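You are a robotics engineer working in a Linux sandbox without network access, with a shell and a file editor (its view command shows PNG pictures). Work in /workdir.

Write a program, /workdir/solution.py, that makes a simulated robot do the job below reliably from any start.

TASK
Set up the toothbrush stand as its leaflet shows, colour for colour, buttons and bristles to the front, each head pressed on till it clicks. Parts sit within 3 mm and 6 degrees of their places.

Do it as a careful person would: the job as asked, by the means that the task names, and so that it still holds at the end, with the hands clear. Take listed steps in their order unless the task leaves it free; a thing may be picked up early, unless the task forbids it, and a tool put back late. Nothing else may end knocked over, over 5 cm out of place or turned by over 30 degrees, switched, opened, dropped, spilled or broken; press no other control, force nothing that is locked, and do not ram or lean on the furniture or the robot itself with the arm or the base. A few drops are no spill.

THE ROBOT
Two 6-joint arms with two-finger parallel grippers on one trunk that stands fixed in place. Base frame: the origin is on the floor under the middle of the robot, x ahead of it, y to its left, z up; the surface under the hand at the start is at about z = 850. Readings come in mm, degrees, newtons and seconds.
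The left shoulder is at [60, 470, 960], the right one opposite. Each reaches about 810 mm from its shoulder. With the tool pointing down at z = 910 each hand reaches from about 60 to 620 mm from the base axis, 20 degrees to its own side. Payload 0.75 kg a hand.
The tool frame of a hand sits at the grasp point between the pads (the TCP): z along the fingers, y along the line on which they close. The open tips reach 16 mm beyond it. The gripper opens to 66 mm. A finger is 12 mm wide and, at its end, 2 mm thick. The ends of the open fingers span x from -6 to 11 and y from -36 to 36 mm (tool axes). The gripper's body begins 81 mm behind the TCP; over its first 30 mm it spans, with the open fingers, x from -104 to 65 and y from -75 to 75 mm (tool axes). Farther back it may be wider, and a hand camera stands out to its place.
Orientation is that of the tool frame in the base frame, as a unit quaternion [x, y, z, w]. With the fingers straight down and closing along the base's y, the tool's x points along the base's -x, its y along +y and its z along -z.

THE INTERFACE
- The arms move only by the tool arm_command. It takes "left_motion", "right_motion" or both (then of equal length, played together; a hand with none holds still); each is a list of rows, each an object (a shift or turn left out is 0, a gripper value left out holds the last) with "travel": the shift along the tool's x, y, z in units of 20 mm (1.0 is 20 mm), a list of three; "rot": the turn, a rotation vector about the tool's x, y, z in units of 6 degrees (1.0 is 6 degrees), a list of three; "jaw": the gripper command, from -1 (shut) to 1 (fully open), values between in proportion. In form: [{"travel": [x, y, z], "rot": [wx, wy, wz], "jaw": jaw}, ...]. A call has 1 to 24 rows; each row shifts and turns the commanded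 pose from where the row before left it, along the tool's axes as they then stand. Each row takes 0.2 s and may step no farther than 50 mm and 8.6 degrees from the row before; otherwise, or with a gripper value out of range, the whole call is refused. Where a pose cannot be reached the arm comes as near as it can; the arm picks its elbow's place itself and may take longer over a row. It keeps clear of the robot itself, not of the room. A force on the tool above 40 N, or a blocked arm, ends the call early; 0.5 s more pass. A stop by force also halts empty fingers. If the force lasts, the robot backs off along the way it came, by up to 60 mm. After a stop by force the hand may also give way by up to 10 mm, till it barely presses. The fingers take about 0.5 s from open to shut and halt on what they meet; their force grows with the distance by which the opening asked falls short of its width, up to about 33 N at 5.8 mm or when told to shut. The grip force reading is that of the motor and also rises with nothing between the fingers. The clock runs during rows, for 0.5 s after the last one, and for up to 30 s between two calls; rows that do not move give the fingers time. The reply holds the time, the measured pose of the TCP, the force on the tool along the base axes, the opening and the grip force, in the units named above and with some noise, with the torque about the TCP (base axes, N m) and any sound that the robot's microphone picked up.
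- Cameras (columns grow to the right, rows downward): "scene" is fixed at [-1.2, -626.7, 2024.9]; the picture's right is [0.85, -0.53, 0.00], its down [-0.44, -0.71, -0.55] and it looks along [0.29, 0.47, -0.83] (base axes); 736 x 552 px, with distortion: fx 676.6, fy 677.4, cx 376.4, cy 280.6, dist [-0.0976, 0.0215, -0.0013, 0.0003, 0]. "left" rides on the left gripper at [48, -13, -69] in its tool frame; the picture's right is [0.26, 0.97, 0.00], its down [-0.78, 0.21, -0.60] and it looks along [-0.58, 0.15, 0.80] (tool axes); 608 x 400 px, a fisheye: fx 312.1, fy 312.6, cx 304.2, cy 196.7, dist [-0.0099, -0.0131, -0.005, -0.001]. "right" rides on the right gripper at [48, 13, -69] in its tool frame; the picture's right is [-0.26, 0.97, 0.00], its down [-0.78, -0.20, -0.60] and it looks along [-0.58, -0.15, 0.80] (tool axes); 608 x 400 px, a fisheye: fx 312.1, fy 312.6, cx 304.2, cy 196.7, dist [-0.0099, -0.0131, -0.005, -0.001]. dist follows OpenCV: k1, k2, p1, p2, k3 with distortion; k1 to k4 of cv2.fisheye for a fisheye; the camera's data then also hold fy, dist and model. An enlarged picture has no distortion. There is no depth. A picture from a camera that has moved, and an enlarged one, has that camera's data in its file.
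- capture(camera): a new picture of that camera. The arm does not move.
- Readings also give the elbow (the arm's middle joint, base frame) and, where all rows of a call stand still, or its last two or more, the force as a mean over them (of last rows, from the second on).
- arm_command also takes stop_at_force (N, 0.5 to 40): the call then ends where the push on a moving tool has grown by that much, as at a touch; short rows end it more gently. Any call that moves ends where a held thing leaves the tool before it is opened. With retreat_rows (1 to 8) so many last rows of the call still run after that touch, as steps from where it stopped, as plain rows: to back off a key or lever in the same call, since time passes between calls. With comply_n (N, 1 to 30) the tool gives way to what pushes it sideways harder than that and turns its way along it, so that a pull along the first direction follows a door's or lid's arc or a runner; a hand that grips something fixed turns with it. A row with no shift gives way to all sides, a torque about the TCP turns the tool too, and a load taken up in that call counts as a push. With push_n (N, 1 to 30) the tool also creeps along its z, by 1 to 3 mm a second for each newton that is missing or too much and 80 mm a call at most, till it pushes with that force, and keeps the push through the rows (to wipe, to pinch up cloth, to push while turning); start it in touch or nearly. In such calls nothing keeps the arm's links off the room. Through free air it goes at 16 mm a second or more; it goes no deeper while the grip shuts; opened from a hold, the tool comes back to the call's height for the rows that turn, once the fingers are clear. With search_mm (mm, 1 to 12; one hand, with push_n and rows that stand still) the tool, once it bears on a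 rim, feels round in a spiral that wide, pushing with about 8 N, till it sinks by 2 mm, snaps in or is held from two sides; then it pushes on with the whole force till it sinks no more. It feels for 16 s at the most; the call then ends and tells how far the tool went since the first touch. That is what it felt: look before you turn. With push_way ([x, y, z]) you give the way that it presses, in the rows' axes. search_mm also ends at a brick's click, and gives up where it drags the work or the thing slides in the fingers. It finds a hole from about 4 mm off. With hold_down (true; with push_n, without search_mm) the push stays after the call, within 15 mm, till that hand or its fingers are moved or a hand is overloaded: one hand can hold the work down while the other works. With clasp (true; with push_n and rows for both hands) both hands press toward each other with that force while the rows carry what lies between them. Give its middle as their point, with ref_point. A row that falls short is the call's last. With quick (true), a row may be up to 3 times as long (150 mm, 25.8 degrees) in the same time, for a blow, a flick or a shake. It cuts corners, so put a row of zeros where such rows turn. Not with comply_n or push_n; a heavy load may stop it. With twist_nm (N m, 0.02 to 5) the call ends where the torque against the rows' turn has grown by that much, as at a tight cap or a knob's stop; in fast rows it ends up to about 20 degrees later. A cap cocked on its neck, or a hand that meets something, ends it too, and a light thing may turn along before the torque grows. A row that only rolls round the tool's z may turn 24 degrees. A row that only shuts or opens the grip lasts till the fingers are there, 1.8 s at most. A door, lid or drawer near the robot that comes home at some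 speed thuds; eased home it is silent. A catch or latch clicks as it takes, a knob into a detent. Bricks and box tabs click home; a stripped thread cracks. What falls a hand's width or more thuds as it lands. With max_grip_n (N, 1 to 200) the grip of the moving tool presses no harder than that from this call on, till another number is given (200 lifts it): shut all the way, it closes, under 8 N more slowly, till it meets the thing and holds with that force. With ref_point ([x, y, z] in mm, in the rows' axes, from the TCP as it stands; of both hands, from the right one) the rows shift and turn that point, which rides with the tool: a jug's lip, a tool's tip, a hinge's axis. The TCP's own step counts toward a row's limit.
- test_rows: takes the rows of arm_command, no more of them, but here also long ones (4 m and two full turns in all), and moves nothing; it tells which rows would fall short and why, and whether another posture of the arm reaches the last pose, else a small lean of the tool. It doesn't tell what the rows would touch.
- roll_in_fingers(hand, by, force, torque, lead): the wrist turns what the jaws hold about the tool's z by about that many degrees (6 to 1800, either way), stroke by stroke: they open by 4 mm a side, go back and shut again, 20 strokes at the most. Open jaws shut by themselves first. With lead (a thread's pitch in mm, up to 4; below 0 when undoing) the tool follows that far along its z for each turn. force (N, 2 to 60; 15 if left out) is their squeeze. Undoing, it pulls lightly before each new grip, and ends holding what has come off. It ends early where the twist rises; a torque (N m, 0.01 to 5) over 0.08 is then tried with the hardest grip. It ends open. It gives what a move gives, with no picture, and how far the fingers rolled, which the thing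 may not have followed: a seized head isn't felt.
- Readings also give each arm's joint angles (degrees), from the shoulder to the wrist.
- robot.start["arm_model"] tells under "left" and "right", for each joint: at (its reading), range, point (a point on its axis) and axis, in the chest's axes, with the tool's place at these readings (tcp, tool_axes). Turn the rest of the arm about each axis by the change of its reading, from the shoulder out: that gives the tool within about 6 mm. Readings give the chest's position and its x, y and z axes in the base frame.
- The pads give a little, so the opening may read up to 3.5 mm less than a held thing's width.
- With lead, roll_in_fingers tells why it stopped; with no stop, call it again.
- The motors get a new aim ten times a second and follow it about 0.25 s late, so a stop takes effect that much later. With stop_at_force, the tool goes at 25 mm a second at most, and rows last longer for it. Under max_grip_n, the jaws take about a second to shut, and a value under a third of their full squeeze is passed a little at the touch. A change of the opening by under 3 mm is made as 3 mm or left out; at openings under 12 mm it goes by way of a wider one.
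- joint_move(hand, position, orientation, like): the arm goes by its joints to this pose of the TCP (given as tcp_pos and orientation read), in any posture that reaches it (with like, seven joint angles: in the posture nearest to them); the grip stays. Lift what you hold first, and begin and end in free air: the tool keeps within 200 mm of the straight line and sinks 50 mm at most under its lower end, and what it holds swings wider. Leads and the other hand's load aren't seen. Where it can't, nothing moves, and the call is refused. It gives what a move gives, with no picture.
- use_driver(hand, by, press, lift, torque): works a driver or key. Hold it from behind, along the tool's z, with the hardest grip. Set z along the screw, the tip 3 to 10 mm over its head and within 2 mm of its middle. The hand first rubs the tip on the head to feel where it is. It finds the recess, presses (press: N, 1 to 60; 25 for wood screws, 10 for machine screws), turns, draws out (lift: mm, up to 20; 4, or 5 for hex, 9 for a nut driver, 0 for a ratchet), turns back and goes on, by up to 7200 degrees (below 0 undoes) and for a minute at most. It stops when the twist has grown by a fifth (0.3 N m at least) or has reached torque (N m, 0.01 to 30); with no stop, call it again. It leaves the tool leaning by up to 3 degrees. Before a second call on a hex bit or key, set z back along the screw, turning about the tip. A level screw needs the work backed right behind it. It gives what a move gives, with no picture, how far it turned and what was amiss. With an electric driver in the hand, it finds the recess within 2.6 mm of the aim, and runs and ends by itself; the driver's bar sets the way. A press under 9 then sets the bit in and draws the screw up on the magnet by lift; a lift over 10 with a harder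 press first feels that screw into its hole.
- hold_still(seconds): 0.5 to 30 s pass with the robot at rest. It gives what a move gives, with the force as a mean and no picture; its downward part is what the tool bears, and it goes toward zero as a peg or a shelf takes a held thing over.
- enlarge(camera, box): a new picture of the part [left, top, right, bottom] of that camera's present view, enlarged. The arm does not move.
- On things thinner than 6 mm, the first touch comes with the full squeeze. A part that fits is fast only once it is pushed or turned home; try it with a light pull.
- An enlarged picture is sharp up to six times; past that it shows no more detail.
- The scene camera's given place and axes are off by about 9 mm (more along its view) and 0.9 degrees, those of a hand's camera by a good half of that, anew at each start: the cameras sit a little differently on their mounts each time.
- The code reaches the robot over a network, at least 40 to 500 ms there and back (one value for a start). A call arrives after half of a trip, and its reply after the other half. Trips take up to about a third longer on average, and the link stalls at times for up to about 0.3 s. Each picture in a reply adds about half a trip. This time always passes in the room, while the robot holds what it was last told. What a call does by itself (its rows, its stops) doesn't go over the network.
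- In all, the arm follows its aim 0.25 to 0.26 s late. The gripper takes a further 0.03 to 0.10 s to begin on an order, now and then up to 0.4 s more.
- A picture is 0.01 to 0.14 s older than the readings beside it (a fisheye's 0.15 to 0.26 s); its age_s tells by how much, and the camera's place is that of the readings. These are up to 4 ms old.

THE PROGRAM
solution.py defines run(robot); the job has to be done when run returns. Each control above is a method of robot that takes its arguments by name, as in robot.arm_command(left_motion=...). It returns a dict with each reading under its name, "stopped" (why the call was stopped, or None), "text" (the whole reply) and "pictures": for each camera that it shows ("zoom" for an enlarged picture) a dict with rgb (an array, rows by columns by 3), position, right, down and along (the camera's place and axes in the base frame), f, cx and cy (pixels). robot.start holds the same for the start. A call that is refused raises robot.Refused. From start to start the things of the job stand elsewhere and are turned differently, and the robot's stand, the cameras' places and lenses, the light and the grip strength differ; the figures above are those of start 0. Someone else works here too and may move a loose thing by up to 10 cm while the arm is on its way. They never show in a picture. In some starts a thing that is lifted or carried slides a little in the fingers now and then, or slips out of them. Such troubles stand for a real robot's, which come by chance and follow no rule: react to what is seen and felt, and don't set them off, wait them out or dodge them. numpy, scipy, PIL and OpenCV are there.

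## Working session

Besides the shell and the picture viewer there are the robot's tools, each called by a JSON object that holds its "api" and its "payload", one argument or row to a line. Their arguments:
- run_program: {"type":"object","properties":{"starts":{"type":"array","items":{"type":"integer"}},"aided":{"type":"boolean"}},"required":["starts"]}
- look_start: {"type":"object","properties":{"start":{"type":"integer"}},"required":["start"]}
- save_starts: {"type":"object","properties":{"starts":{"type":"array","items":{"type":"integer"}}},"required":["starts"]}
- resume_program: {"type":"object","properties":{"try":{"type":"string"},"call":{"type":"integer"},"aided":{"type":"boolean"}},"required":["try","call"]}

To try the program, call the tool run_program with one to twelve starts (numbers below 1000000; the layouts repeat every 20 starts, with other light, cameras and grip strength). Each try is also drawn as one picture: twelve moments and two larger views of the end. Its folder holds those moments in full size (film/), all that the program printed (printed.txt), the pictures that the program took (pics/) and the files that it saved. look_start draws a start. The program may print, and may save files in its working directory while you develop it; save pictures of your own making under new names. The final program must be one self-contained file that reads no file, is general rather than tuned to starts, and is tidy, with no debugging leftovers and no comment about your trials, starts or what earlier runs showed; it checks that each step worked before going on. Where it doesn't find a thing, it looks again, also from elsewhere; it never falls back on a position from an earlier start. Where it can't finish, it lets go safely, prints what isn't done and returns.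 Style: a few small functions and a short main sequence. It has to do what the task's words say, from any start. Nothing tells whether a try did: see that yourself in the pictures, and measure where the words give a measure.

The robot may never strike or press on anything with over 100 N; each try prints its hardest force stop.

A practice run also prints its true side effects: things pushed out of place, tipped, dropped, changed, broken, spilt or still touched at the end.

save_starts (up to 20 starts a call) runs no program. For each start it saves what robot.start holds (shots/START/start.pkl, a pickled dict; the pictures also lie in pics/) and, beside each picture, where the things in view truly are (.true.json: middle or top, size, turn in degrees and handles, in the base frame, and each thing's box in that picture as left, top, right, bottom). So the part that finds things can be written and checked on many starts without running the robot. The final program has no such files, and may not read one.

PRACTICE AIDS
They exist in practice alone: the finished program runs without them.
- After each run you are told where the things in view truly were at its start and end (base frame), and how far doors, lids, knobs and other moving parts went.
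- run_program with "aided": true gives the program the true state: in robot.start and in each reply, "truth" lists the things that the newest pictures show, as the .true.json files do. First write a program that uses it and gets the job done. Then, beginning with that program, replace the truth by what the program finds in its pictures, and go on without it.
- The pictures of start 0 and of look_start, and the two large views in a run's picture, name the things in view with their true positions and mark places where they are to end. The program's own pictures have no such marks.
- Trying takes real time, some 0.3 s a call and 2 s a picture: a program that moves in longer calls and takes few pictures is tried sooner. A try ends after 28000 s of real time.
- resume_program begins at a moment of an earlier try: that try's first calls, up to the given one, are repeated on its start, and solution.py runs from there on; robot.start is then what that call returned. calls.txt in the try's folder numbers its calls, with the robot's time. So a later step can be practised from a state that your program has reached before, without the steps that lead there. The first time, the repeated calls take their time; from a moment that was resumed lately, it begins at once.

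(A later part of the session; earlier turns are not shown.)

```bash
cd /workdir; cat src/a_geo.py src/b_solid.py src/c_parts.py
```

```text
import functools
import itertools

import cv2
import numpy as np
from scipy.linalg import block_diag
from scipy.spatial import ConvexHull
from scipy.spatial.transform import Rotation

DEG = np.pi / 180
UP = np.array([0.0, 0.0, 1.0])
TABLE = 850.0


# ---------------------------------------------------------------- poses

def rot(vector):
    return cv2.Rodrigues(np.asarray(vector, float))[0]


def ry(a):
    c, s = np.cos(a), np.sin(a)
    return np.array([[c, 0, s], [0, 1, 0], [-s, 0, c]])


def rz(a):
    c, s = np.cos(a), np.sin(a)
    return np.array([[c, -s, 0], [s, c, 0], [0, 0, 1]])


def rotvec(T):
    return Rotation.from_matrix(T[:3, :3]).as_rotvec()


def pose(R=np.eye(3), p=(0, 0, 0)):
    T = np.eye(4)
    T[:3, :3], T[:3, 3] = R, p
    return T


def shift(x=0.0, y=0.0, z=0.0):
    return pose(p=(x, y, z))


def inv(T):
    return pose(T[:3, :3].T, -T[:3, :3].T @ T[:3, 3])


def apply(T, points):
    return np.asarray(points, float) @ T[:3, :3].T + T[:3, 3]


def nudged(T, d):
    """T shifted by d[:3] and turned by d[3:], both in its own axes."""
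    return T @ pose(rot(d[3:]), d[:3])


def offset(A, B):
    """The nudge that takes A to B."""
    D = inv(A) @ B
    return np.r_[D[:3, 3], rotvec(D)]


def adjoint(T):
    """The matrix that restates a nudge of the frame T in the axes that T is given in."""
    R = T[:3, :3]
    return np.block([[R, np.cross(T[:3, 3], R.T).T], [np.zeros((3, 3)), R]])


def root(cov):
    values, vectors = np.linalg.eigh(cov)
    return vectors * np.sqrt(values.clip(1e-14))


def norm(v):
    return np.linalg.norm(v, axis=-1)


def wrap(angle, period=2 * np.pi):
    return (angle + period / 2) % period - period / 2


def heading(v):
    return np.arctan2(v[1], v[0])


def lean(T):
    return np.arccos(np.clip(T[2, 2], -1, 1))

from a_geo import *  # DEV

# ---------------------------------------------------------------- solids

TONES = {  # log brightness, red against green, blue against yellow
    "teal": (4.95, -0.49, 0.2), "white": (5.35, 0.04, -0.09), "cream": (5.3, 0.05, -0.12), "grey": (4.95, 0.08, -0.15),
    "steel": (4.9, 0.1, -0.18), "black": (4.0, 0.08, -0.11), "yellow": (5.2, 0.13, -0.76), "pink": (5.15, 0.34, -0.12),
    "green": (4.85, -0.4, -0.3), "blue": (4.69, -0.26, 0.49), "slate": (4.9, -0.25, 0.18), "orange": (5.0, 0.35, -0.9),
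    "mint": (4.7, -0.6, 0.0), "purple": (4.8, 0.3, 0.3), "button": (4.7, 0.04, -0.06), "bristle": (4.9, -0.28, 0.3)}


class Solid:
    """The convex hull of some points, less any convex hollows. One without a colour only blocks and hides."""

    def __init__(self, points, colour="", holes=(), creases=True):
        self.points, self.colour = np.array(points, float), colour
        self.holes = [Solid(h, colour) for h in holes]
        hull = ConvexHull(self.points)
        faces = hull.equations
        self.planes = np.unique(faces.round(6), axis=0)
        self.middle = (self.points.min(0) + self.points.max(0)) / 2
        self.radius = norm(self.points - self.middle).max()
        a, b = np.repeat(np.arange(len(faces)), 3), hull.neighbors.ravel()
        bend = (faces[a, :3] * faces[b, :3]).sum(1)
        real = (a < b) & (bend < 0.999999)
        self.ends = hull.simplices[:, [[1, 2], [2, 0], [0, 1]]].reshape(-1, 2)[real]
        self.sides = np.stack([faces[a[real]], faces[b[real]]], 1)
        self.sharp = (bend[real] < 0.6) & creases
        self.facets, self.normals = self.points[hull.simplices], faces[:, :3]

    def skin(self, count):
        """Points spread over the surface, with their normals."""
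        a, b, c = self.facets.transpose(1, 0, 2)
        area = np.cumsum(norm(np.cross(b - a, c - a)))
        i = np.searchsorted(area, (np.arange(count) + 0.5) / count * area[-1])
        mix = np.random.default_rng(0).dirichlet((1, 1, 1), count)
        return np.einsum("nk,nkj->nj", mix, self.facets[i]), self.normals[i]

    def span(self, starts, rays, grow):
        """The stretch of each ray that lies in the hull."""
        gap = starts @ self.planes[:, :3].T + self.planes[:, 3] - grow
        rate = rays @ self.planes[:, :3].T + 1e-12
        t = -gap / rate
        return np.where(rate < 0, t, 0).max(1).clip(0), np.where(rate > 0, t, 1).min(1).clip(None, 1)

    def hides(self, starts, rays, grow):
        t = (((self.middle - starts) * rays).sum(1) / (rays * rays).sum(1)).clip(0, 1)
        hit = norm(starts + t[:, None] * rays - self.middle) < self.radius + grow
        if hit.any():
            starts, rays = starts[hit], rays[hit]
            enter, leave = self.span(starts, rays, grow)
            solid = leave > enter
            for hole in self.holes:
                first, last = hole.span(starts, rays, 0.05 - min(grow, 0))
                solid &= (first > enter) | (last < leave)
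            hit[hit] = solid
        return hit

    def distance(self, points):
        gap = (points @ self.planes[:, :3].T + self.planes[:, 3]).max(-1)
        for hole in self.holes:
            gap = np.maximum(gap, 0.01 - hole.distance(points))
        return gap


class Shape:
    """A rigid thing made of solids."""

    def __init__(self, *solids):
        self.solids = solids
        self.points = np.vstack([s.points for s in solids])
        self.low, self.high = self.points.min(0), self.points.max(0)
        self.middle = (self.low + self.high) / 2
        self.radius = norm(self.points - self.middle).max()
        parts = [(s, 1) for s in solids] + [(h, -1) for s in solids for h in s.holes]
        self.ends = np.vstack([s.points[s.ends] for s, _ in parts])
        self.sides = np.vstack([s.sides for s, _ in parts])
        self.sharp = np.hstack([s.sharp for s, _ in parts])
        self.outer = np.hstack([np.full(len(s.ends), sign > 0) for s, sign in parts])
        self.painted = np.hstack([np.full(len(s.ends), s.colour != "") for s, _ in parts])
        self.tones = np.vstack([np.tile(TONES.get(s.colour, (0, 0, 0)), (len(s.ends), 1)) for s, _ in parts])

    def paint(self):
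        """Points on the open surface, with their normals and tones."""
        parts = []
        for solid in self.solids:
            points, normals = solid.skin(200)
            free = np.flatnonzero(self.distance(points) > -0.005)
            free = free[solid.distance(points[free]) < 0.005]
            free = free[np.linspace(0, len(free) - 1, 40 if solid is self.solids[0] else 10).astype(int)]
            parts.append((points[free], normals[free], np.tile(TONES[solid.colour], (len(free), 1))))
        return [np.vstack(p) for p in zip(*parts)]

    def hides(self, points, eye, grow=-0.12):
        hidden = np.zeros(len(points), bool)
        for solid in self.solids:
            hidden |= solid.hides(points, eye - points, grow)
        return hidden

    def distance(self, points):
        return np.min([s.distance(points) for s in self.solids], 0)


def lathe(*profile, at=(0, 0), n=36):
    """Points of a turned body; the profile lists (radius, height)."""
    a = np.arange(n) * 2 * np.pi / n
    return np.vstack([np.c_[at[0] + r * np.cos(a), at[1] + r * np.sin(a), np.full(n, z)] for r, z in profile])


def block(x, y, z0, z1, at=(0, 0), fillet=0.0):
    """Points of a box with half sizes x and y."""
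    signs = np.array(list(itertools.product((-1, 1), repeat=3)))
    corners = signs * (np.array([x, y, (z1 - z0) / 2]) - fillet) + (*at, (z0 + z1) / 2)
    if not fillet:
        return corners
    arc = np.array([v for v in itertools.product(range(4), repeat=3) if sum(v) == 3])
    return (corners[:, None] + fillet * signs[:, None] * arc / norm(arc)[:, None]).reshape(-1, 3)

from b_solid import *  # DEV

# ---------------------------------------------------------------- the kit (mm; z up from the foot, front towards -y)

def turned(colour, *profile, **options):
    return Solid(lathe(*profile, **options), colour, creases=False)


def sleeve(colour, inner, outer, z0, z1, at=(0, 0)):
    return Solid(lathe((outer, z0), (outer, z1), at=at), colour, [lathe((inner, z0), (inner, z1), at=at)])


def fence(x, y, wall, z1, at):
    return Solid(block(x + wall, y + wall, DECK, z1, at), "grey", [block(x, y, DECK, z1, at)])


def oval(x, y, z):
    return lathe((1, z)) * (x, y, 1)


def handle_shape(colour):
    button = lathe((5.1, 12), (5.1, 14.7), at=(0, 97.8), n=20)[:, [0, 2, 1]] * (1, -1, 1)
    return Shape(Solid(lathe((13.9, 0), (13.9, 123.5), (11, 136)), colour),
                 turned(colour, (6.45, 136), (6.45, 144.1), (5.55, 145)),
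                 turned("steel", (2.15, 145), (2.15, 164.3), (1.55, 164.9), n=16),
                 Solid(button, "button", creases=False))


def finger(side, rear):
    """The end of a finger, or all of it, when the jaws are shut."""
    sections = [(16.5, -2.6, 7.2, 0, 1.6), (-30, -19.4, 16.1, 4.6, 22.5)]
    if rear:
        sections = [(-27, -18.8, 16, 4, 21.7), (-45, -27, 27, 5.5, 26), (-55, -30, 28, 6, 26), (-78, -24, 21, 6, 26)]
    return np.array([(x, side * y, z) for z, x0, x1, y0, y1 in sections for x in (x0, x1) for y in (y0, y1)])


@functools.lru_cache(8)
def jaws_shape(width):
    return Shape(*[Solid(finger(side, rear) + (0, side * width / 2, 0), "" if rear else "black", creases=False)
                   for side in (1, -1) for rear in (False, True)])


DECK = 22.0
ROW, CUP_AT, TUBE_AT, FLOSS_AT = (0, 27.9), (-78, -28.9), (0, -30), (75, -30)
BASE = Shape(Solid(block(120, 60, 1.8, DECK, fillet=4.3), "cream", creases=False),
             fence(96.05, 23.1, 2.75, 26.3, ROW), fence(22.1, 10.1, 2.65, 33.4, FLOSS_AT),
             sleeve("grey", 25, 28, DECK, 29.7, CUP_AT), sleeve("grey", 16.6, 19.8, DECK, 37.5, TUBE_AT),
             *[turned("grey", (3.95, DECK), (3.95, 28.5), (3.15, 29.3), at=(x, ROW[1]), n=20) for x in (-65, 0, 65)])
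BAR = Shape(Solid(block(95, 22, 0, 18), "teal", [lathe((14.45, 0), (14.45, 18), at=(x, 0)) for x in (-65, 0, 65)]))
HEAD = Shape(turned("white", (7.65, 0), (7.65, 20.9), (4.05, 36)), turned("white", (3.65, 36), (3.65, 57), n=20),
             Solid(block(6.1, 3.1, 54.8, 76, (0, 0.55), 2.5), "white", creases=False),
             Solid(block(4.8, 4.5, 57.1, 74.3, (0, -6.5)), "white", creases=False),
             Solid(block(1.6, 4.6, 56.9, 74.5, (0, -6.6)), "bristle", creases=False))
COVER = Shape(Solid(block(10.3, 10.3, 0, 23.7), "slate", creases=False))
CUP = Shape(Solid(lathe((24, 0), (28, 80), n=48), "orange", [lathe((21.3, 3), (25.2, 80), n=48)]))
TUBE = Shape(turned("mint", (16, 0), (16, 19.1)), Solid(oval(15.4, 15.4, 19.1).tolist() + oval(15.4, 15.4, 24.9).tolist(), "white"),
             Solid(np.vstack([oval(15.4, 15.4, 24.9), oval(19.7, 9.8, 69.2)]), "mint"),
             Solid(np.vstack([oval(19.7, 9.8, 69.2), oval(23.6, 0.8, 124)]), "white"))
FLOSS = Shape(Solid(block(20.9, 9, 0, 48, fillet=4.9), "purple", creases=False))
COLLAR = Shape(Solid(lathe((18, 0), (18, 21), n=12)))
LEAFLET = Shape(Solid([(x, y, z) for x, z in ((0, 0), (0, 10), (110, 330), (200, 330), (200, 0)) for y in (-240, 240)]))


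class Kind:
    """A sort of part: its shape, the turn after which it looks the same (0 if any), and how finely to try turns."""

    def __init__(self, shape, period, tries, level=TABLE + 4):
        self.shape, self.period, self.tries, self.level = shape, period * DEG, tries, level


KINDS = {"base": Kind(BASE, 360, 24, TABLE), "bar": Kind(BAR, 180, 15), "cup": Kind(CUP, 0, 1),
         "tube": Kind(TUBE, 180, 6), "floss": Kind(FLOSS, 180, 6), "cover": Kind(COVER, 90, 3), "head": Kind(HEAD, 360, 6),
         **{f"{c} handle": Kind(handle_shape(c), 360, 1) for c in ("white", "black", "pink")},
         **{f"{c} ring": Kind(Shape(sleeve(c, 6.75, 11, 0, 8.8)), 0, 1, TABLE + 10) for c in ("blue", "yellow", "green")}}
```

```bash
cd /workdir; cat src/d_see.py src/e_arm.py
```

```text
from c_parts import *  # DEV

# ---------------------------------------------------------------- pictures

def likeness(tones, wanted):
    return 1 / (1 + ((((tones - wanted) / (0.3, 0.09, 0.09)) ** 2).sum(-1) / 6) ** 2)


class Picture:
    """A picture with its lens, and the edges in it."""

    def __init__(self, data):
        self.rgb = data["rgb"]
        self.place = pose(np.array([data["right"], data["down"], data["along"]]).T, data["position"])
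        self.place[:3, :3] = rot(rotvec(self.place))
        self.fisheye, self.dist = data.get("model") == "fisheye", data.get("dist")
        self.focal = np.array([data["f"], data.get("fy", data["f"])])
        self.centre = np.array([data["cx"], data["cy"]])
        self.size = np.array(self.rgb.shape[1::-1])
        level = np.log(self.rgb.astype(np.float32) + 30)
        self.tones = level @ np.float32([[0.3, 0.9, -0.45], [0.5, -0.9, -0.45], [0.2, 0, 0.9]])
        self.smooth = cv2.GaussianBlur(self.tones, (0, 0), 0.7)
        self.cache = {}

    def project(self, points):
        """Pixels of points given in the camera's axes."""
        xy, z = points[..., :2], points[..., 2:]
        if not self.fisheye:
            return self.centre + self.focal * xy / np.maximum(z, 1e-3)
        r = norm(xy)[..., None] + 1e-9
        t = np.arctan2(r, z)
        return self.centre + self.focal * xy / r * t * np.polyval([*self.dist[::-1], 1], np.minimum(t, 1.2) ** 2)

    def holds(self, pixels, margin=3):
        inside = ((pixels > margin) & (pixels < self.size - 1 - margin)).all(-1)
        if self.fisheye:
            inside &= norm((pixels - self.centre) / self.focal) < 0.97
        return inside

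    def match(self, pixels, tones):
        """How much the pixels look like the tones."""
        u, v = np.moveaxis((pixels + 0.5).clip(0, self.size - 1).astype(int), -1, 0)
        return likeness(self.smooth[v, u], tones)

    def edge_maps(self, level):
        """Edge strength across each of eight directions, spread over 2 ** level pixels."""
        if level not in self.cache:
            step = 2 ** max(level - 1, 0)
            tones = self.tones if level < 2 else cv2.GaussianBlur(self.tones, (0, 0), step / 3)[::step, ::step]
            gx, gy = (cv2.Sobel(tones, -1, i, 1 - i, scale=1 / 8) for i in (1, 0))
            xx, xy, yy = (cv2.transform(a * b, np.ones((1, 3))) for a, b in ((gx, gx), (gx, gy), (gy, gy)))
            maps = []
            for a in np.arange(8) * np.pi / 8:
                c, s = np.float32([np.cos(a), np.sin(a)])
                across = c * c * xx + 2 * c * s * xy + s * s * yy
                strength = across / (xx + yy + 0.03 ** 2) * (across / (xx + yy + 1e-9)) ** 2
                if level:
                    strength = cv2.dilate(strength, np.ones((3, 3), np.uint8))
                maps.append(cv2.GaussianBlur(strength, (0, 0), 1.0 if level else 0.7))
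            self.cache[level] = np.array(maps), step
        return self.cache[level]

    def profiles(self, pixels, normals, reach):
        """The tones along each normal, in half-pixel steps."""
        steps = np.arange(-2 * reach, 2 * reach + 1) / 2
        tones = 0
        for side in (-1.5, 0, 1.5):
            at = (pixels + side * normals[:, ::-1] * (1, -1))[:, None] + steps[:, None] * normals[:, None]
            tones = tones + cv2.remap(self.tones, at.astype(np.float32), None, cv2.INTER_CUBIC,
                                      borderMode=cv2.BORDER_REPLICATE) / 3
        return steps, tones


class Outline:
    """Points on the edges of a shape that a picture should show, with the shape at T in the camera's axes."""

    def __init__(self, shape, T, picture, screens=(), count=500):
        eye = inv(T)[:3, 3]
        facing = shape.sides[..., :3] @ eye + shape.sides[..., 3] > 0
        rim = (facing[:, 0] != facing[:, 1]) & shape.outer
        edges = np.flatnonzero((rim | shape.sharp & (facing[:, 0] | ~shape.outer)) & shape.painted)
        a, b = shape.ends[edges, 0], shape.ends[edges, 1]
        pieces = np.ceil(norm(b - a) / 8).astype(int)
        part = np.arange(pieces.sum()) - np.repeat(np.cumsum(pieces) - pieces, pieces)
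        edges, way = np.repeat(edges, pieces), np.repeat((b - a) / pieces[:, None], pieces, 0)
        a = np.repeat(a, pieces, 0) + way * part[:, None]
        ua, ub = picture.project(apply(T, a)), picture.project(apply(T, a + way))
        near = picture.holds(ua, -20) & picture.holds(ub, -20) | picture.holds((ua + ub) / 2)
        length = norm(ub - ua) * near
        run = np.cumsum(length)
        self.spacing = max(run[-1] / count, 1.5)
        at = np.arange(self.spacing / 2, run[-1], self.spacing)
        i = np.searchsorted(run, at)
        points = a[i] + way[i] * (1 - (run[i] - at) / length[i])[:, None]
        bare = ~shape.hides(points, eye)
        seen = bare & picture.holds(picture.project(apply(T, points)))
        for other, S, grow in screens:
            if seen.any():
                seen[seen] = ~other.hides(apply(inv(S) @ T, points[seen]), inv(S)[:3, 3], grow)
        self.share = seen.sum() / max(bare.sum(), 1) * (norm(way) @ near) / norm(way).sum()
        self.picture, self.points, self.edge = picture, points[seen], edges[i[seen]]
        self.way = way[i[seen]] / norm(way[i[seen]])[:, None]
        self.out = shape.sides[self.edge, :, :3].sum(1)
        self.rim, self.tones = rim[self.edge], shape.tones[self.edge]
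        self.place(T)

    def place(self, T):
        """Pixels, outward normals and how the pixels move with a nudge of the shape."""
        near = self.picture.project(apply(T, self.points[:, None] + 0.01 * np.eye(4, 3, -1)))
        self.pixels, slope = near[:, 0], (near[:, 1:] - near[:, :1]).transpose(0, 2, 1) / 0.01
        self.motion = np.concatenate([slope, np.cross(self.points[:, None], slope)], 2)
        along, out = (np.einsum("nij,nj->ni", slope, v) for v in (self.way, self.out))
        normals = along[:, ::-1] * (1, -1) / (norm(along)[:, None] + 1e-9)
        self.normals = normals * np.where((normals * out).sum(1) < 0, -1, 1)[:, None]
        self.rate = np.einsum("ni,nij->nj", self.normals, self.motion)

    def scores(self, nudges, level):
        """How well the outline lies on edges, with its own colours inside, after each nudge."""
        maps, step = self.picture.edge_maps(level)
        some = slice(None, None, len(self.points) // 100 + 1)
        at = self.pixels[some] + np.tensordot(nudges, self.motion[some], (1, 2))
        u, v = np.moveaxis((at / step + 0.5).clip(0, np.array(maps.shape[:0:-1]) - 1).astype(int), -1, 0)
        way = np.round(heading(self.normals[some].T) * 8 / np.pi).astype(int) % 8
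        inner = at[:, ::3] - (2 + step / 2) * self.normals[some][::3]
        return maps[way, v, u].mean(1) + 0.3 * self.picture.match(inner, self.tones[some][::3]).mean(1)

    def misses(self, sigma):
        """Distance along each normal to the likeliest edge, the trust in it and the colour's match inside it."""
        steps, tones = self.picture.profiles(self.pixels, self.normals, int(np.ceil(2.5 * sigma)) + 2)
        strength = norm(tones[:, 2:] - tones[:, :-2])
        left, mid, right, steps = strength[:, 2:-4], strength[:, 3:-3], strength[:, 4:-2], steps[4:-4]
        match = likeness(tones[:, :-8], self.tones[:, None])
        worth = (mid >= left) * (mid > right) * mid / (mid + 0.06) * np.exp(-0.5 * (steps / sigma) ** 2)
        worth *= np.where(self.rim[:, None], 0.4 + 0.6 * match, 1)
        n, k = np.arange(len(mid)), worth.argmax(1)
        left, mid, right = left[n, k], mid[n, k], right[n, k]
        miss = steps[k] + 0.25 * ((left - right) / (left - 2 * mid + right - 1e-9)).clip(-1, 1)
        return miss, (worth[n, k] > 0) * mid ** 4 / (mid ** 4 + 0.05 ** 4), match[n, k]


def search(shape, T, L, picture, screens):
    """Coarse to fine search for the nudge L z that lays the outline best on the picture's edges."""
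    z, spread, rng = np.zeros(6), np.eye(6) * 1.4, np.random.default_rng(0)
    for _ in range(6):
        outline = Outline(shape, nudged(T, L @ z), picture, screens, 250)
        if len(outline.points) < 15:
            break
        reach = np.sqrt(((outline.motion @ L @ spread) ** 2).sum((1, 2)).mean())
        if reach < 1.5:
            break
        level = int(np.clip(np.log2(reach / 2.5) + 0.5, 0, 4))
        steps = np.vstack([np.zeros(6), rng.standard_normal((800, 6)) @ spread.T])
        merit = outline.scores(steps @ L.T, level) - 0.002 * ((z + steps) ** 2).sum(1)
        best = steps[np.argsort(-merit)[:12]]
        z = z + best[0]
        spread = root(0.5 * (best - best[0]).T @ (best - best[0]) / 11 + 0.08 * spread @ spread.T)
    return z


class Fit:
    """The pose of a shape near T that best explains a picture; T is doubtful by the covariance cov."""

    def __init__(self, shape, T, cov, picture, screens):
        L = root(cov)
        self.T, self.length, self.share, self.edges, self.colour = T, 0, 0, 0, 0
        z = search(shape, T, L, picture, screens)
        scale = picture.focal[0] / norm(apply(T, shape.middle))
        for n, sigma in enumerate((2.5, 1.8, 1.3, 1.0, 1.0)):
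            if n in (0, 3):
                outline = Outline(shape, nudged(T, L @ z), picture, screens)
                if len(outline.points) < 15:
                    return
            outline.place(nudged(T, L @ z))
            miss, trust, match = outline.misses(sigma)
            A, step = outline.rate @ L, np.zeros(6)
            unit = min(outline.spacing / 20, 40 / len(miss)) / (0.35 ** 2 + (0.1 * scale) ** 2)
            for _ in range(3):
                weight = unit * trust / (1 + ((miss - A @ step) / (0.7 * sigma + 0.05 * scale)) ** 2) ** 2
                step = np.linalg.solve(A.T @ (weight[:, None] * A) + np.eye(6), A.T @ (weight * miss) - z)
            z = z + step
        self.information = outline.rate.T @ (weight[:, None] * outline.rate)
        self.pull = outline.rate.T @ (weight * (miss + A @ (z - step)))
        self.surprise, self.T, self.length, self.share = norm(z), nudged(T, L @ z), len(miss) * outline.spacing, outline.share
        self.edges = (trust * (np.abs(miss - A @ step) < 0.8 + 0.1 * scale)).mean()
        self.colour = match[outline.rim].sum() / max(outline.rim.sum(), 1)

    @property
    def quality(self):
        return self.edges * min(1, self.colour / 0.6)


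def paint_scores(shape, poses, picture):
    """How well the shape's colours, and others around it, show at each of the poses (in the camera's axes)."""
    points, normals, tones = shape.paint
    turns = poses[:, :3, :3].transpose(0, 2, 1)
    points = points @ turns + poses[:, None, :3, 3]
    facing = (-((normals @ turns) * points).sum(2) / norm(points)).clip(0, 0.5)
    pixels = picture.project(points)
    inside = (facing * (picture.match(pixels, tones) * picture.holds(pixels) - 0.3)).mean(1) / 0.14
    ways = lathe((1, 0), n=10)[:, :2]
    margin = 2 + 3 * picture.focal[0] / norm(poses[:, :3, 3])
    halo = np.take_along_axis(pixels, (pixels @ ways.T).argmax(1)[..., None], 1) + margin[:, None, None] * ways
    halo = np.concatenate([halo, (halo + np.roll(halo, 1, 1)) / 2], 1)
    return inside - picture.match(halo, tones[0]).mean(1)


def sightings(shape, rests, spots, picture, camera, count):
    """The likeliest poses by colour, of all that are one of the rests shifted to one of the spots."""
    body, found = shape.solids[0], []
    probe = body.middle + lathe((0.37 * np.ptp(body.points, axis=0)[:2].min(), 0), n=5)
    for rest in rests:
        pixels = picture.project(apply(inv(camera), spots[:, None] + apply(rest, probe)))
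        match = (picture.match(pixels, TONES[body.colour]) * picture.holds(pixels)).mean(1)
        keep = np.flatnonzero(match > 0.45)
        poses = np.tile(rest, (len(keep), 1, 1))
        poses[:, :3, 3] += spots[keep]
        poses = poses[::len(poses) // 1500 + 1]
        found += zip(paint_scores(shape, inv(camera) @ poses, picture), poses)
    best = []
    for score, T in sorted(found, key=lambda f: -f[0]):
        if score < 0.15 or len(best) == count:
            break
        if all(norm(apply(T, shape.middle) - apply(other, shape.middle)) > 20 for other in best):
            best.append(T)
    return best
from d_see import *  # DEV

# ---------------------------------------------------------------- the arms

UPPER, CROOK, FOREARM, HAND = np.hypot(300, 59.55), np.arctan2(59.55, 300), 300.0, 199.8
LOWEST, HIGHEST = np.array([[-170, -95, 24, -165, 10, -170], [170, 64, 165, 165, 120, 170]]) * DEG
FRICTION = np.array([0.3, 0.62, 0.38, 0.1, 0.05, 0.35]) * DEG  # how far each joint trails its aim
STIFFNESS = np.array([130, 270, 230, 45, 70, 10]) * 1000.0  # N mm per radian
WEIGHTS = np.array([12.5, 9.2, 6.0])  # N, as borne at the elbow, the wrist and the middle of the hand


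def aimed(p, azimuth, tilt):
    """The tool at p with level jaws, leaning from straight down towards the azimuth."""
    return pose(rz(azimuth) @ ry(np.pi - tilt), p)


def linkage(shoulder, q):
    """The tool's pose, and a point on each joint's axis with that axis."""
    waist = rz(q[0])
    elbow = shoulder + waist @ ry(q[1] + CROOK)[:, 2] * UPPER
    fore = waist @ ry(q[1] + q[2])
    wrist, rolled = elbow + fore[:, 2] * FOREARM, fore @ rz(q[3])
    R = rolled @ ry(q[4]) @ rz(q[5])
    axes = np.array([UP, waist[:, 1], waist[:, 1], fore[:, 2], rolled[:, 1], R[:, 2]])
    return pose(R, wrist + R[:, 2] * HAND), np.array([shoulder, shoulder, elbow, wrist, wrist, wrist]), axes


def angles(shoulder, T, flip=1):
    """The joint angles for a pose of the tool; beyond reach the elbow comes out straight."""
    wrist = T[:3, 3] - HAND * T[:3, 2] - shoulder
    d, slope = norm(wrist), np.arctan2(norm(wrist[:2]), wrist[2])
    a, b = (np.arccos(np.clip((u * u + d * d - v * v) / (2 * u * d), -1, 1)) for u, v in ((UPPER, FOREARM), (FOREARM, UPPER)))
    M = (rz(heading(wrist)) @ ry(slope + b)).T @ T[:3, :3]
    return np.array([heading(wrist), slope - a - CROOK, a + b + CROOK, np.arctan2(flip * M[1, 2], flip * M[0, 2]),
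                     flip * lean(M), np.arctan2(flip * M[2, 1], -flip * M[2, 0])])


class Motors:
    """One arm as its motors know it: what they read, and what they must be told to get somewhere."""

    def __init__(self, robot, hand):
        self.robot, self.hand, self.side = robot, hand, 1 if hand == "left" else -1
        self.shoulder = np.array([60.0, 470.0 * self.side, 960.0])
        self.bias, self.way = np.zeros(6), np.zeros(6)
        self.note(robot.start)
        self.aim = self.q - self.sag(self.q)

    def note(self, reply):
        reading = {key[len(self.hand) + 1:]: value for key, value in reply.items() if key.startswith(self.hand + "_")}
        self.read = pose(Rotation.from_quat(reading["orientation"]).as_matrix(), reading["tcp_pos"])
        self.q = angles(self.shoulder, self.read, np.copysign(1, reading["joint angles"][5]))
        self.width, self.force = reading["gripper_width"], np.array(reading["force"])

    def place(self, q):
        return linkage(self.shoulder, q)[0]

    def sag(self, q):
        T, points, axes = linkage(self.shoulder, q)
        arms = np.array([points[2] - points[1], points[3] - points[2], 100 * T[:3, 2]]) * WEIGHTS[:, None]
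        moments = np.cross(np.cumsum(arms[::-1], 0)[::-1], -UP)
        return (moments[[0, 0, 1, 2, 2, 2]] * axes).sum(1) / STIFFNESS

    def give(self, q, force, point):
        """How far the aim has to lie beyond q for the tool to push with a force at a point."""
        _, points, axes = linkage(self.shoulder, q)
        return np.cross(axes, point - points) @ force / STIFFNESS

    def aims(self, path, extra=0.0):
        """Aims that make the joints pass along a path against their sag and friction."""
        aims, last = [], self.q
        for q in path:
            self.way = np.clip((q - last) / (0.08 * DEG), -1, 1)
            aims.append(q - self.sag(q) + self.bias + self.way * FRICTION + extra)
            last = q
        return aims

    def rows(self, aims):
        """The rows of arm_command that lead through the aims."""
        rows = []
        for aim in aims:
            A, B = self.place(self.aim), self.place(aim)
            step = offset(A, B)
            n = int(max(norm(step[:3]) / 48, norm(step[3:]) / (8.4 * DEG))) + 1
            for k in range(n):
                travel = rot(step[3:] * k / n).T @ step[:3] / n
                rows.append({"travel": (travel / 20).tolist(), "rot": (step[3:] / n / (6 * DEG)).tolist()})
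            self.aim = aim
        return rows

    def learn(self, goal):
        """Take in how far the joints that moved freely came to rest from the goal."""
        self.bias += np.where(np.abs(self.way) > 0.99, 0.4, 0.2) * (goal - self.q).clip(-0.6 * DEG, 0.6 * DEG)
```

```bash
cd /workdir; cat src/f_world.py
```

```text
from e_arm import *  # DEV

# ---------------------------------------------------------------- what is known, and how well

def doubt(mm, degrees):
    return np.r_[np.broadcast_to(mm, 3), np.broadcast_to(degrees, 3) * DEG]


SLACK = doubt(1.0, 0.25)
FIT_ERROR = np.diag(doubt(0.12, 0.1) ** 2)
ROOM = np.array([[225, -640], [690, 560]])


class Belief:
    """The joint covariance of all frames: a Kalman filter that calibrates the arms while it places the parts."""

    def __init__(self, size):
        self.frames, self.cov = [], np.zeros((6 * size, 6 * size))

    def absorb(self, fit, J):
        """Take in a fit of a pose that depends on the unknowns as J tells."""
        link = self.cov @ J.T
        gain = link @ np.linalg.inv(np.eye(6) + fit.information @ (J @ link + FIT_ERROR))
        self.cov -= gain @ fit.information @ link.T
        self.cov = (self.cov + self.cov.T) / 2
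        for frame in self.frames:
            frame.correct(gain[frame.slot] @ fit.pull)


class Frame:
    """A pose relative to a parent frame, or to the room. Its error is a twist in the parent's axes."""

    def __init__(self, belief, parent=None, local=np.eye(4), spread=np.zeros(6)):
        self.belief, self.slot = belief, slice(6 * len(belief.frames), 6 * len(belief.frames) + 6)
        belief.frames.append(self)
        self.reset(parent, local, spread)

    def reset(self, parent, local, spread):
        self.parent, self.local = parent, local
        self.forget(0, spread)

    def forget(self, keep, spread, about=np.eye(4)):
        """Keep a share of what is known of the frame and add new doubt, given about a place in its own axes."""
        self.belief.cov[self.slot] *= keep
        self.belief.cov[:, self.slot] *= keep
        L = adjoint(self.local @ about) * spread
        self.belief.cov[self.slot, self.slot] += L @ L.T

    def correct(self, d):
        self.local = nudged(self.local, adjoint(inv(self.local)) @ d)

    @property
    def pose(self):
        return self.parent.pose @ self.local if self.parent else self.local

    def twists(self):
        return adjoint(self.parent.pose) if self.parent else np.eye(6)

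    def sway(self):
        """How the frame moves in the room with each of the belief's unknowns."""
        J = self.parent.sway() if self.parent else np.zeros((6, len(self.belief.cov)))
        J[:, self.slot] = self.twists()
        return J

    def against(self, other):
        """How the frame moves, in its own axes, as seen from another."""
        return adjoint(inv(self.pose)) @ (self.sway() - (other.sway() if other else 0))

    def spread(self, other):
        J = self.against(other)
        return np.sqrt(np.diag(J @ self.belief.cov @ J.T).clip(0))

    def attach(self, parent):
        """Go with another parent from now on."""
        local = inv(parent.pose) @ self.pose if parent else self.pose
        J, cov = adjoint(local) @ self.against(parent), self.belief.cov
        cov[self.slot] = J @ cov
        cov[:, self.slot] = cov @ J.T
        self.parent, self.local = parent, local


class Chain(Frame):
    """An arm's links, whose joints stand off their readings by unknown angles."""

    def __init__(self, belief, motors):
        super().__init__(belief, spread=np.array([1.2, 0.4, 0.4, 3.0, 1.8, 3.5]) * DEG)
        self.motors, self.errors = motors, np.zeros(6)

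    def correct(self, d):
        self.errors = self.errors + d

    @property
    def pose(self):
        return self.motors.place(self.motors.q + self.errors)

    def twists(self):
        _, points, axes = linkage(self.motors.shoulder, self.motors.q + self.errors)
        return np.c_[np.cross(points, axes), axes].T


class Thing(Frame):
    def __init__(self, belief, name, kind):
        super().__init__(belief)
        self.name, self.kind, self.shape = name, kind, kind.shape
        self.known, self.placed, self.turn_known = False, False, False

    def loosen(self, mm, degrees):
        self.forget(1, doubt(mm, degrees), shift(*self.shape.middle))

    @property
    def middle(self):
        return apply(self.pose, self.shape.middle)


class Arm(Motors):
    """An arm as it truly stands."""

    def __init__(self, robot, hand, belief):
        super().__init__(robot, hand)
        self.lens = Picture(robot.start["pictures"][hand])
        self.mount = inv(self.read) @ self.lens.place
        self.chain = Chain(belief, self)
        self.tool = Frame(belief, self.chain, spread=SLACK)
        self.camera = Frame(belief, self.tool, self.mount, doubt((3.5, 3.5, 6), 0.45))
        self.held, self.heard = None, ""

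    def update(self, reply):
        """Take in new readings; the error that the model doesn't explain changes as the arm travels."""
        before = self.read
        self.note(reply)
        keep = np.exp(-norm(offset(before, self.read) * (1, 1, 1, 200, 200, 200)) / 500)
        self.tool.local = nudged(np.eye(4), keep * offset(np.eye(4), self.tool.local))
        self.tool.forget(keep, np.sqrt(1 - keep ** 2) * SLACK)

    def joints(self, T):
        """The readings at which the tool truly is at T."""
        return angles(self.shoulder, T @ inv(self.tool.local)) - self.chain.errors

    def truly(self, q):
        return self.place(q + self.chain.errors) @ self.tool.local

    def reach(self, T):
        """The readings for T if the arm gets there, else None."""
        q = self.joints(T)
        return q if (q > LOWEST).all() and (q < HIGHEST).all() else None

    def line(self, T, step=6.0):
        """A straight path from here to T."""
        here = self.tool.pose
        d = offset(here, T)
        n = int(max(norm(d[:3]) / step, norm(d[3:]) * 300 / step)) + 1
        return [self.joints(nudged(here, d * (k + 1) / n)) for k in range(n)]

    def sweep(self, corners):
        """A path from here through joint angles, eased at its corners."""
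        path, last = [], self.q
        for q in corners:
            span = max(norm(self.place(q)[:3, 3] - self.place(last)[:3, 3]) / 26, np.abs(q - last).max() / (4 * DEG))
            n = int(span) + 2
            path += [last + (q - last) * (1 - np.cos(np.pi * (k + 1) / n)) / 2 for k in range(n)]
            last = q
        return path

    def send(self, rows, **options):
        """Play rows; false if the robot stopped them."""
        self.heard = ""
        for first in range(0, len(rows), 24):
            reply = self.robot.arm_command(**{self.hand + "_motion": rows[first:first + 24]}, **options)
            self.update(reply)
            self.heard += reply["text"]
            if reply["stopped"]:
                self.aim = self.q - self.sag(self.q)
                return False
        return True

    def follow(self, path, extra=0.0, free=True):
        done = self.send(self.rows(self.aims(path, extra)) + [{}])
        note("follow", self, path[-1], free)  # DEV
        if done and free:
            self.learn(path[-1])
        return done

    def miss(self, T):
        """How far the fingertips, or the foot of what they hold, are from where they would be at T."""
        points = [(0, 0, 10)] + ([self.held.local[:3, 3]] if self.held else [])
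        return norm(apply(T, points) - apply(self.tool.pose, points)).max()

    def settle(self, T, within=0.8, tries=5):
        self.follow(self.line(T))
        for _ in range(tries):
            if self.miss(T) < within:
                break
            self.follow([self.joints(T)])

    def jaws(self, width, **options):
        return self.send([{"jaw": float(np.clip(width / 33 - 1, -1, 1))}, {}], **options)


class View:
    """A picture from a hand's camera, and the fitting of things to it."""

    def __init__(self, arm, things, data):
        self.arm, self.things, self.picture = arm, things, Picture(data)
        self.lens = inv(arm.read @ arm.mount) @ self.picture.place
        self.jaws = jaws_shape(round(arm.width, 1))

    @property
    def pose(self):
        return self.arm.camera.pose @ self.lens

    def screens(self, thing):
        """What may stand between the camera and a thing."""
        camera = inv(self.pose)
        screens = [(self.jaws, camera @ self.arm.tool.pose, 0.8 + norm(self.arm.camera.spread(self.arm.tool)[:3]))]
        at = apply(camera, thing.middle)
        for other in self.things:
            there = apply(camera, other.middle)
            apart = np.arccos(np.clip(at @ there / norm(at) / norm(there), -1, 1))
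            if other is not thing and other.known and apart < 1.5 * (thing.shape.radius / norm(at) + other.shape.radius / norm(there)):
                screens.append((other.shape, camera @ other.pose, -0.3))
        return screens

    def fit(self, thing, screens=None):
        J = thing.against(self.arm.camera)
        cov = J @ thing.belief.cov @ J.T + FIT_ERROR
        fit = Fit(thing.shape, inv(self.pose) @ thing.pose, cov, self.picture, self.screens(thing) if screens is None else screens)
        return fit, J

    def track(self, thing):
        """True if the thing is about where it was thought to be, False if it isn't, None if the view can't tell."""
        at = apply(inv(self.pose), thing.middle)
        margin = -self.picture.focal[0] * thing.shape.radius / norm(at)
        if norm(at) > 520 or not self.picture.holds(self.picture.project(at), margin) and norm(at) > 200:
            return None
        fit, J = self.fit(thing)
        note("track", self, thing, fit)  # DEV
        if fit.length < 40:
            return None
        if fit.quality > 0.5 and fit.surprise < 6:
            thing.belief.absorb(fit, J)
            return True
        return False if fit.quality < 0.35 or fit.length > 150 else None

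    def find(self, thing):
        """Search the whole view for a thing that stands upright."""
        kind, shape = thing.kind, thing.shape
        step = np.clip(np.ptp(shape.solids[0].points, axis=0)[:2].min() / 7, 3, 10)
        spots = np.mgrid[ROOM[0, 0]:ROOM[1, 0]:step, ROOM[0, 1]:ROOM[1, 1]:step, :1].reshape(3, -1).T
        spots = spots[norm(spots[:, :2] - self.pose[:2, 3]) < 330]
        for other in self.things:
            if other.known and other is not thing:
                spots = spots[other.shape.solids[0].distance(apply(inv(other.pose), spots + (0, 0, kind.level + 4))) > 4]
        rests = [pose(rz(kind.period * k / kind.tries - np.pi / 2), (0, 0, kind.level)) for k in range(kind.tries)]
        spread = doubt((step, step, 0.3 if shape is BASE else 2.5), (0.2, 0.2, 10 if kind.period else 0))
        best = None
        tries = sightings(shape, rests, spots, self.picture, self.pose, 4)
        for T in tries + [T @ pose(rz(np.pi)) for T in tries if shape is BASE]:
            thing.reset(None, T, spread)
            fit, _ = self.fit(thing)
            note("find", self, thing, fit)  # DEV
            if fit.share > 0.55 and fit.quality > (best[0] if best else 0.57):
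                best = fit.quality, T
        if best:
            thing.reset(None, best[1], spread)
            fit, J = self.fit(thing)
            thing.forget(1, doubt((300, 300, 0), (0, 0, 90 * bool(kind.period))))
            thing.belief.absorb(fit, J)
            thing.known, thing.turn_known = True, kind.period < 6 or shape is BASE
        return bool(best)

    def find_turn(self, thing):
        """Try a thing at every turn about its axis, and take the one that stands out."""
        turns = np.arange(0, thing.kind.period - DEG, 10 * DEG)
        poses = np.array([inv(self.pose) @ thing.pose @ pose(rz(a)) for a in turns])
        screens, scores = self.screens(thing), []
        for T in poses:
            outline = Outline(thing.shape, T, self.picture, screens)
            miss, trust, match = outline.misses(1.5) if len(outline.points) else np.zeros((3, 1))
            scores.append(outline.spacing * (trust * (0.5 + 0.5 * match) * np.exp(-(miss / 1.5) ** 2) - 0.3).sum())
        scores = np.array(scores)
        best = scores.argmax()
        rivals = np.abs(wrap(turns - turns[best], thing.kind.period)) > 35 * DEG
        note("turn", thing.name, turns[best] / DEG, scores.round())  # DEV
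        if scores[best] - scores[rivals].max() > 12:
            thing.local = thing.local @ pose(rz(turns[best]))
            thing.loosen(0.5, (0, 0, 7))
            thing.turn_known = bool(self.track(thing))
```

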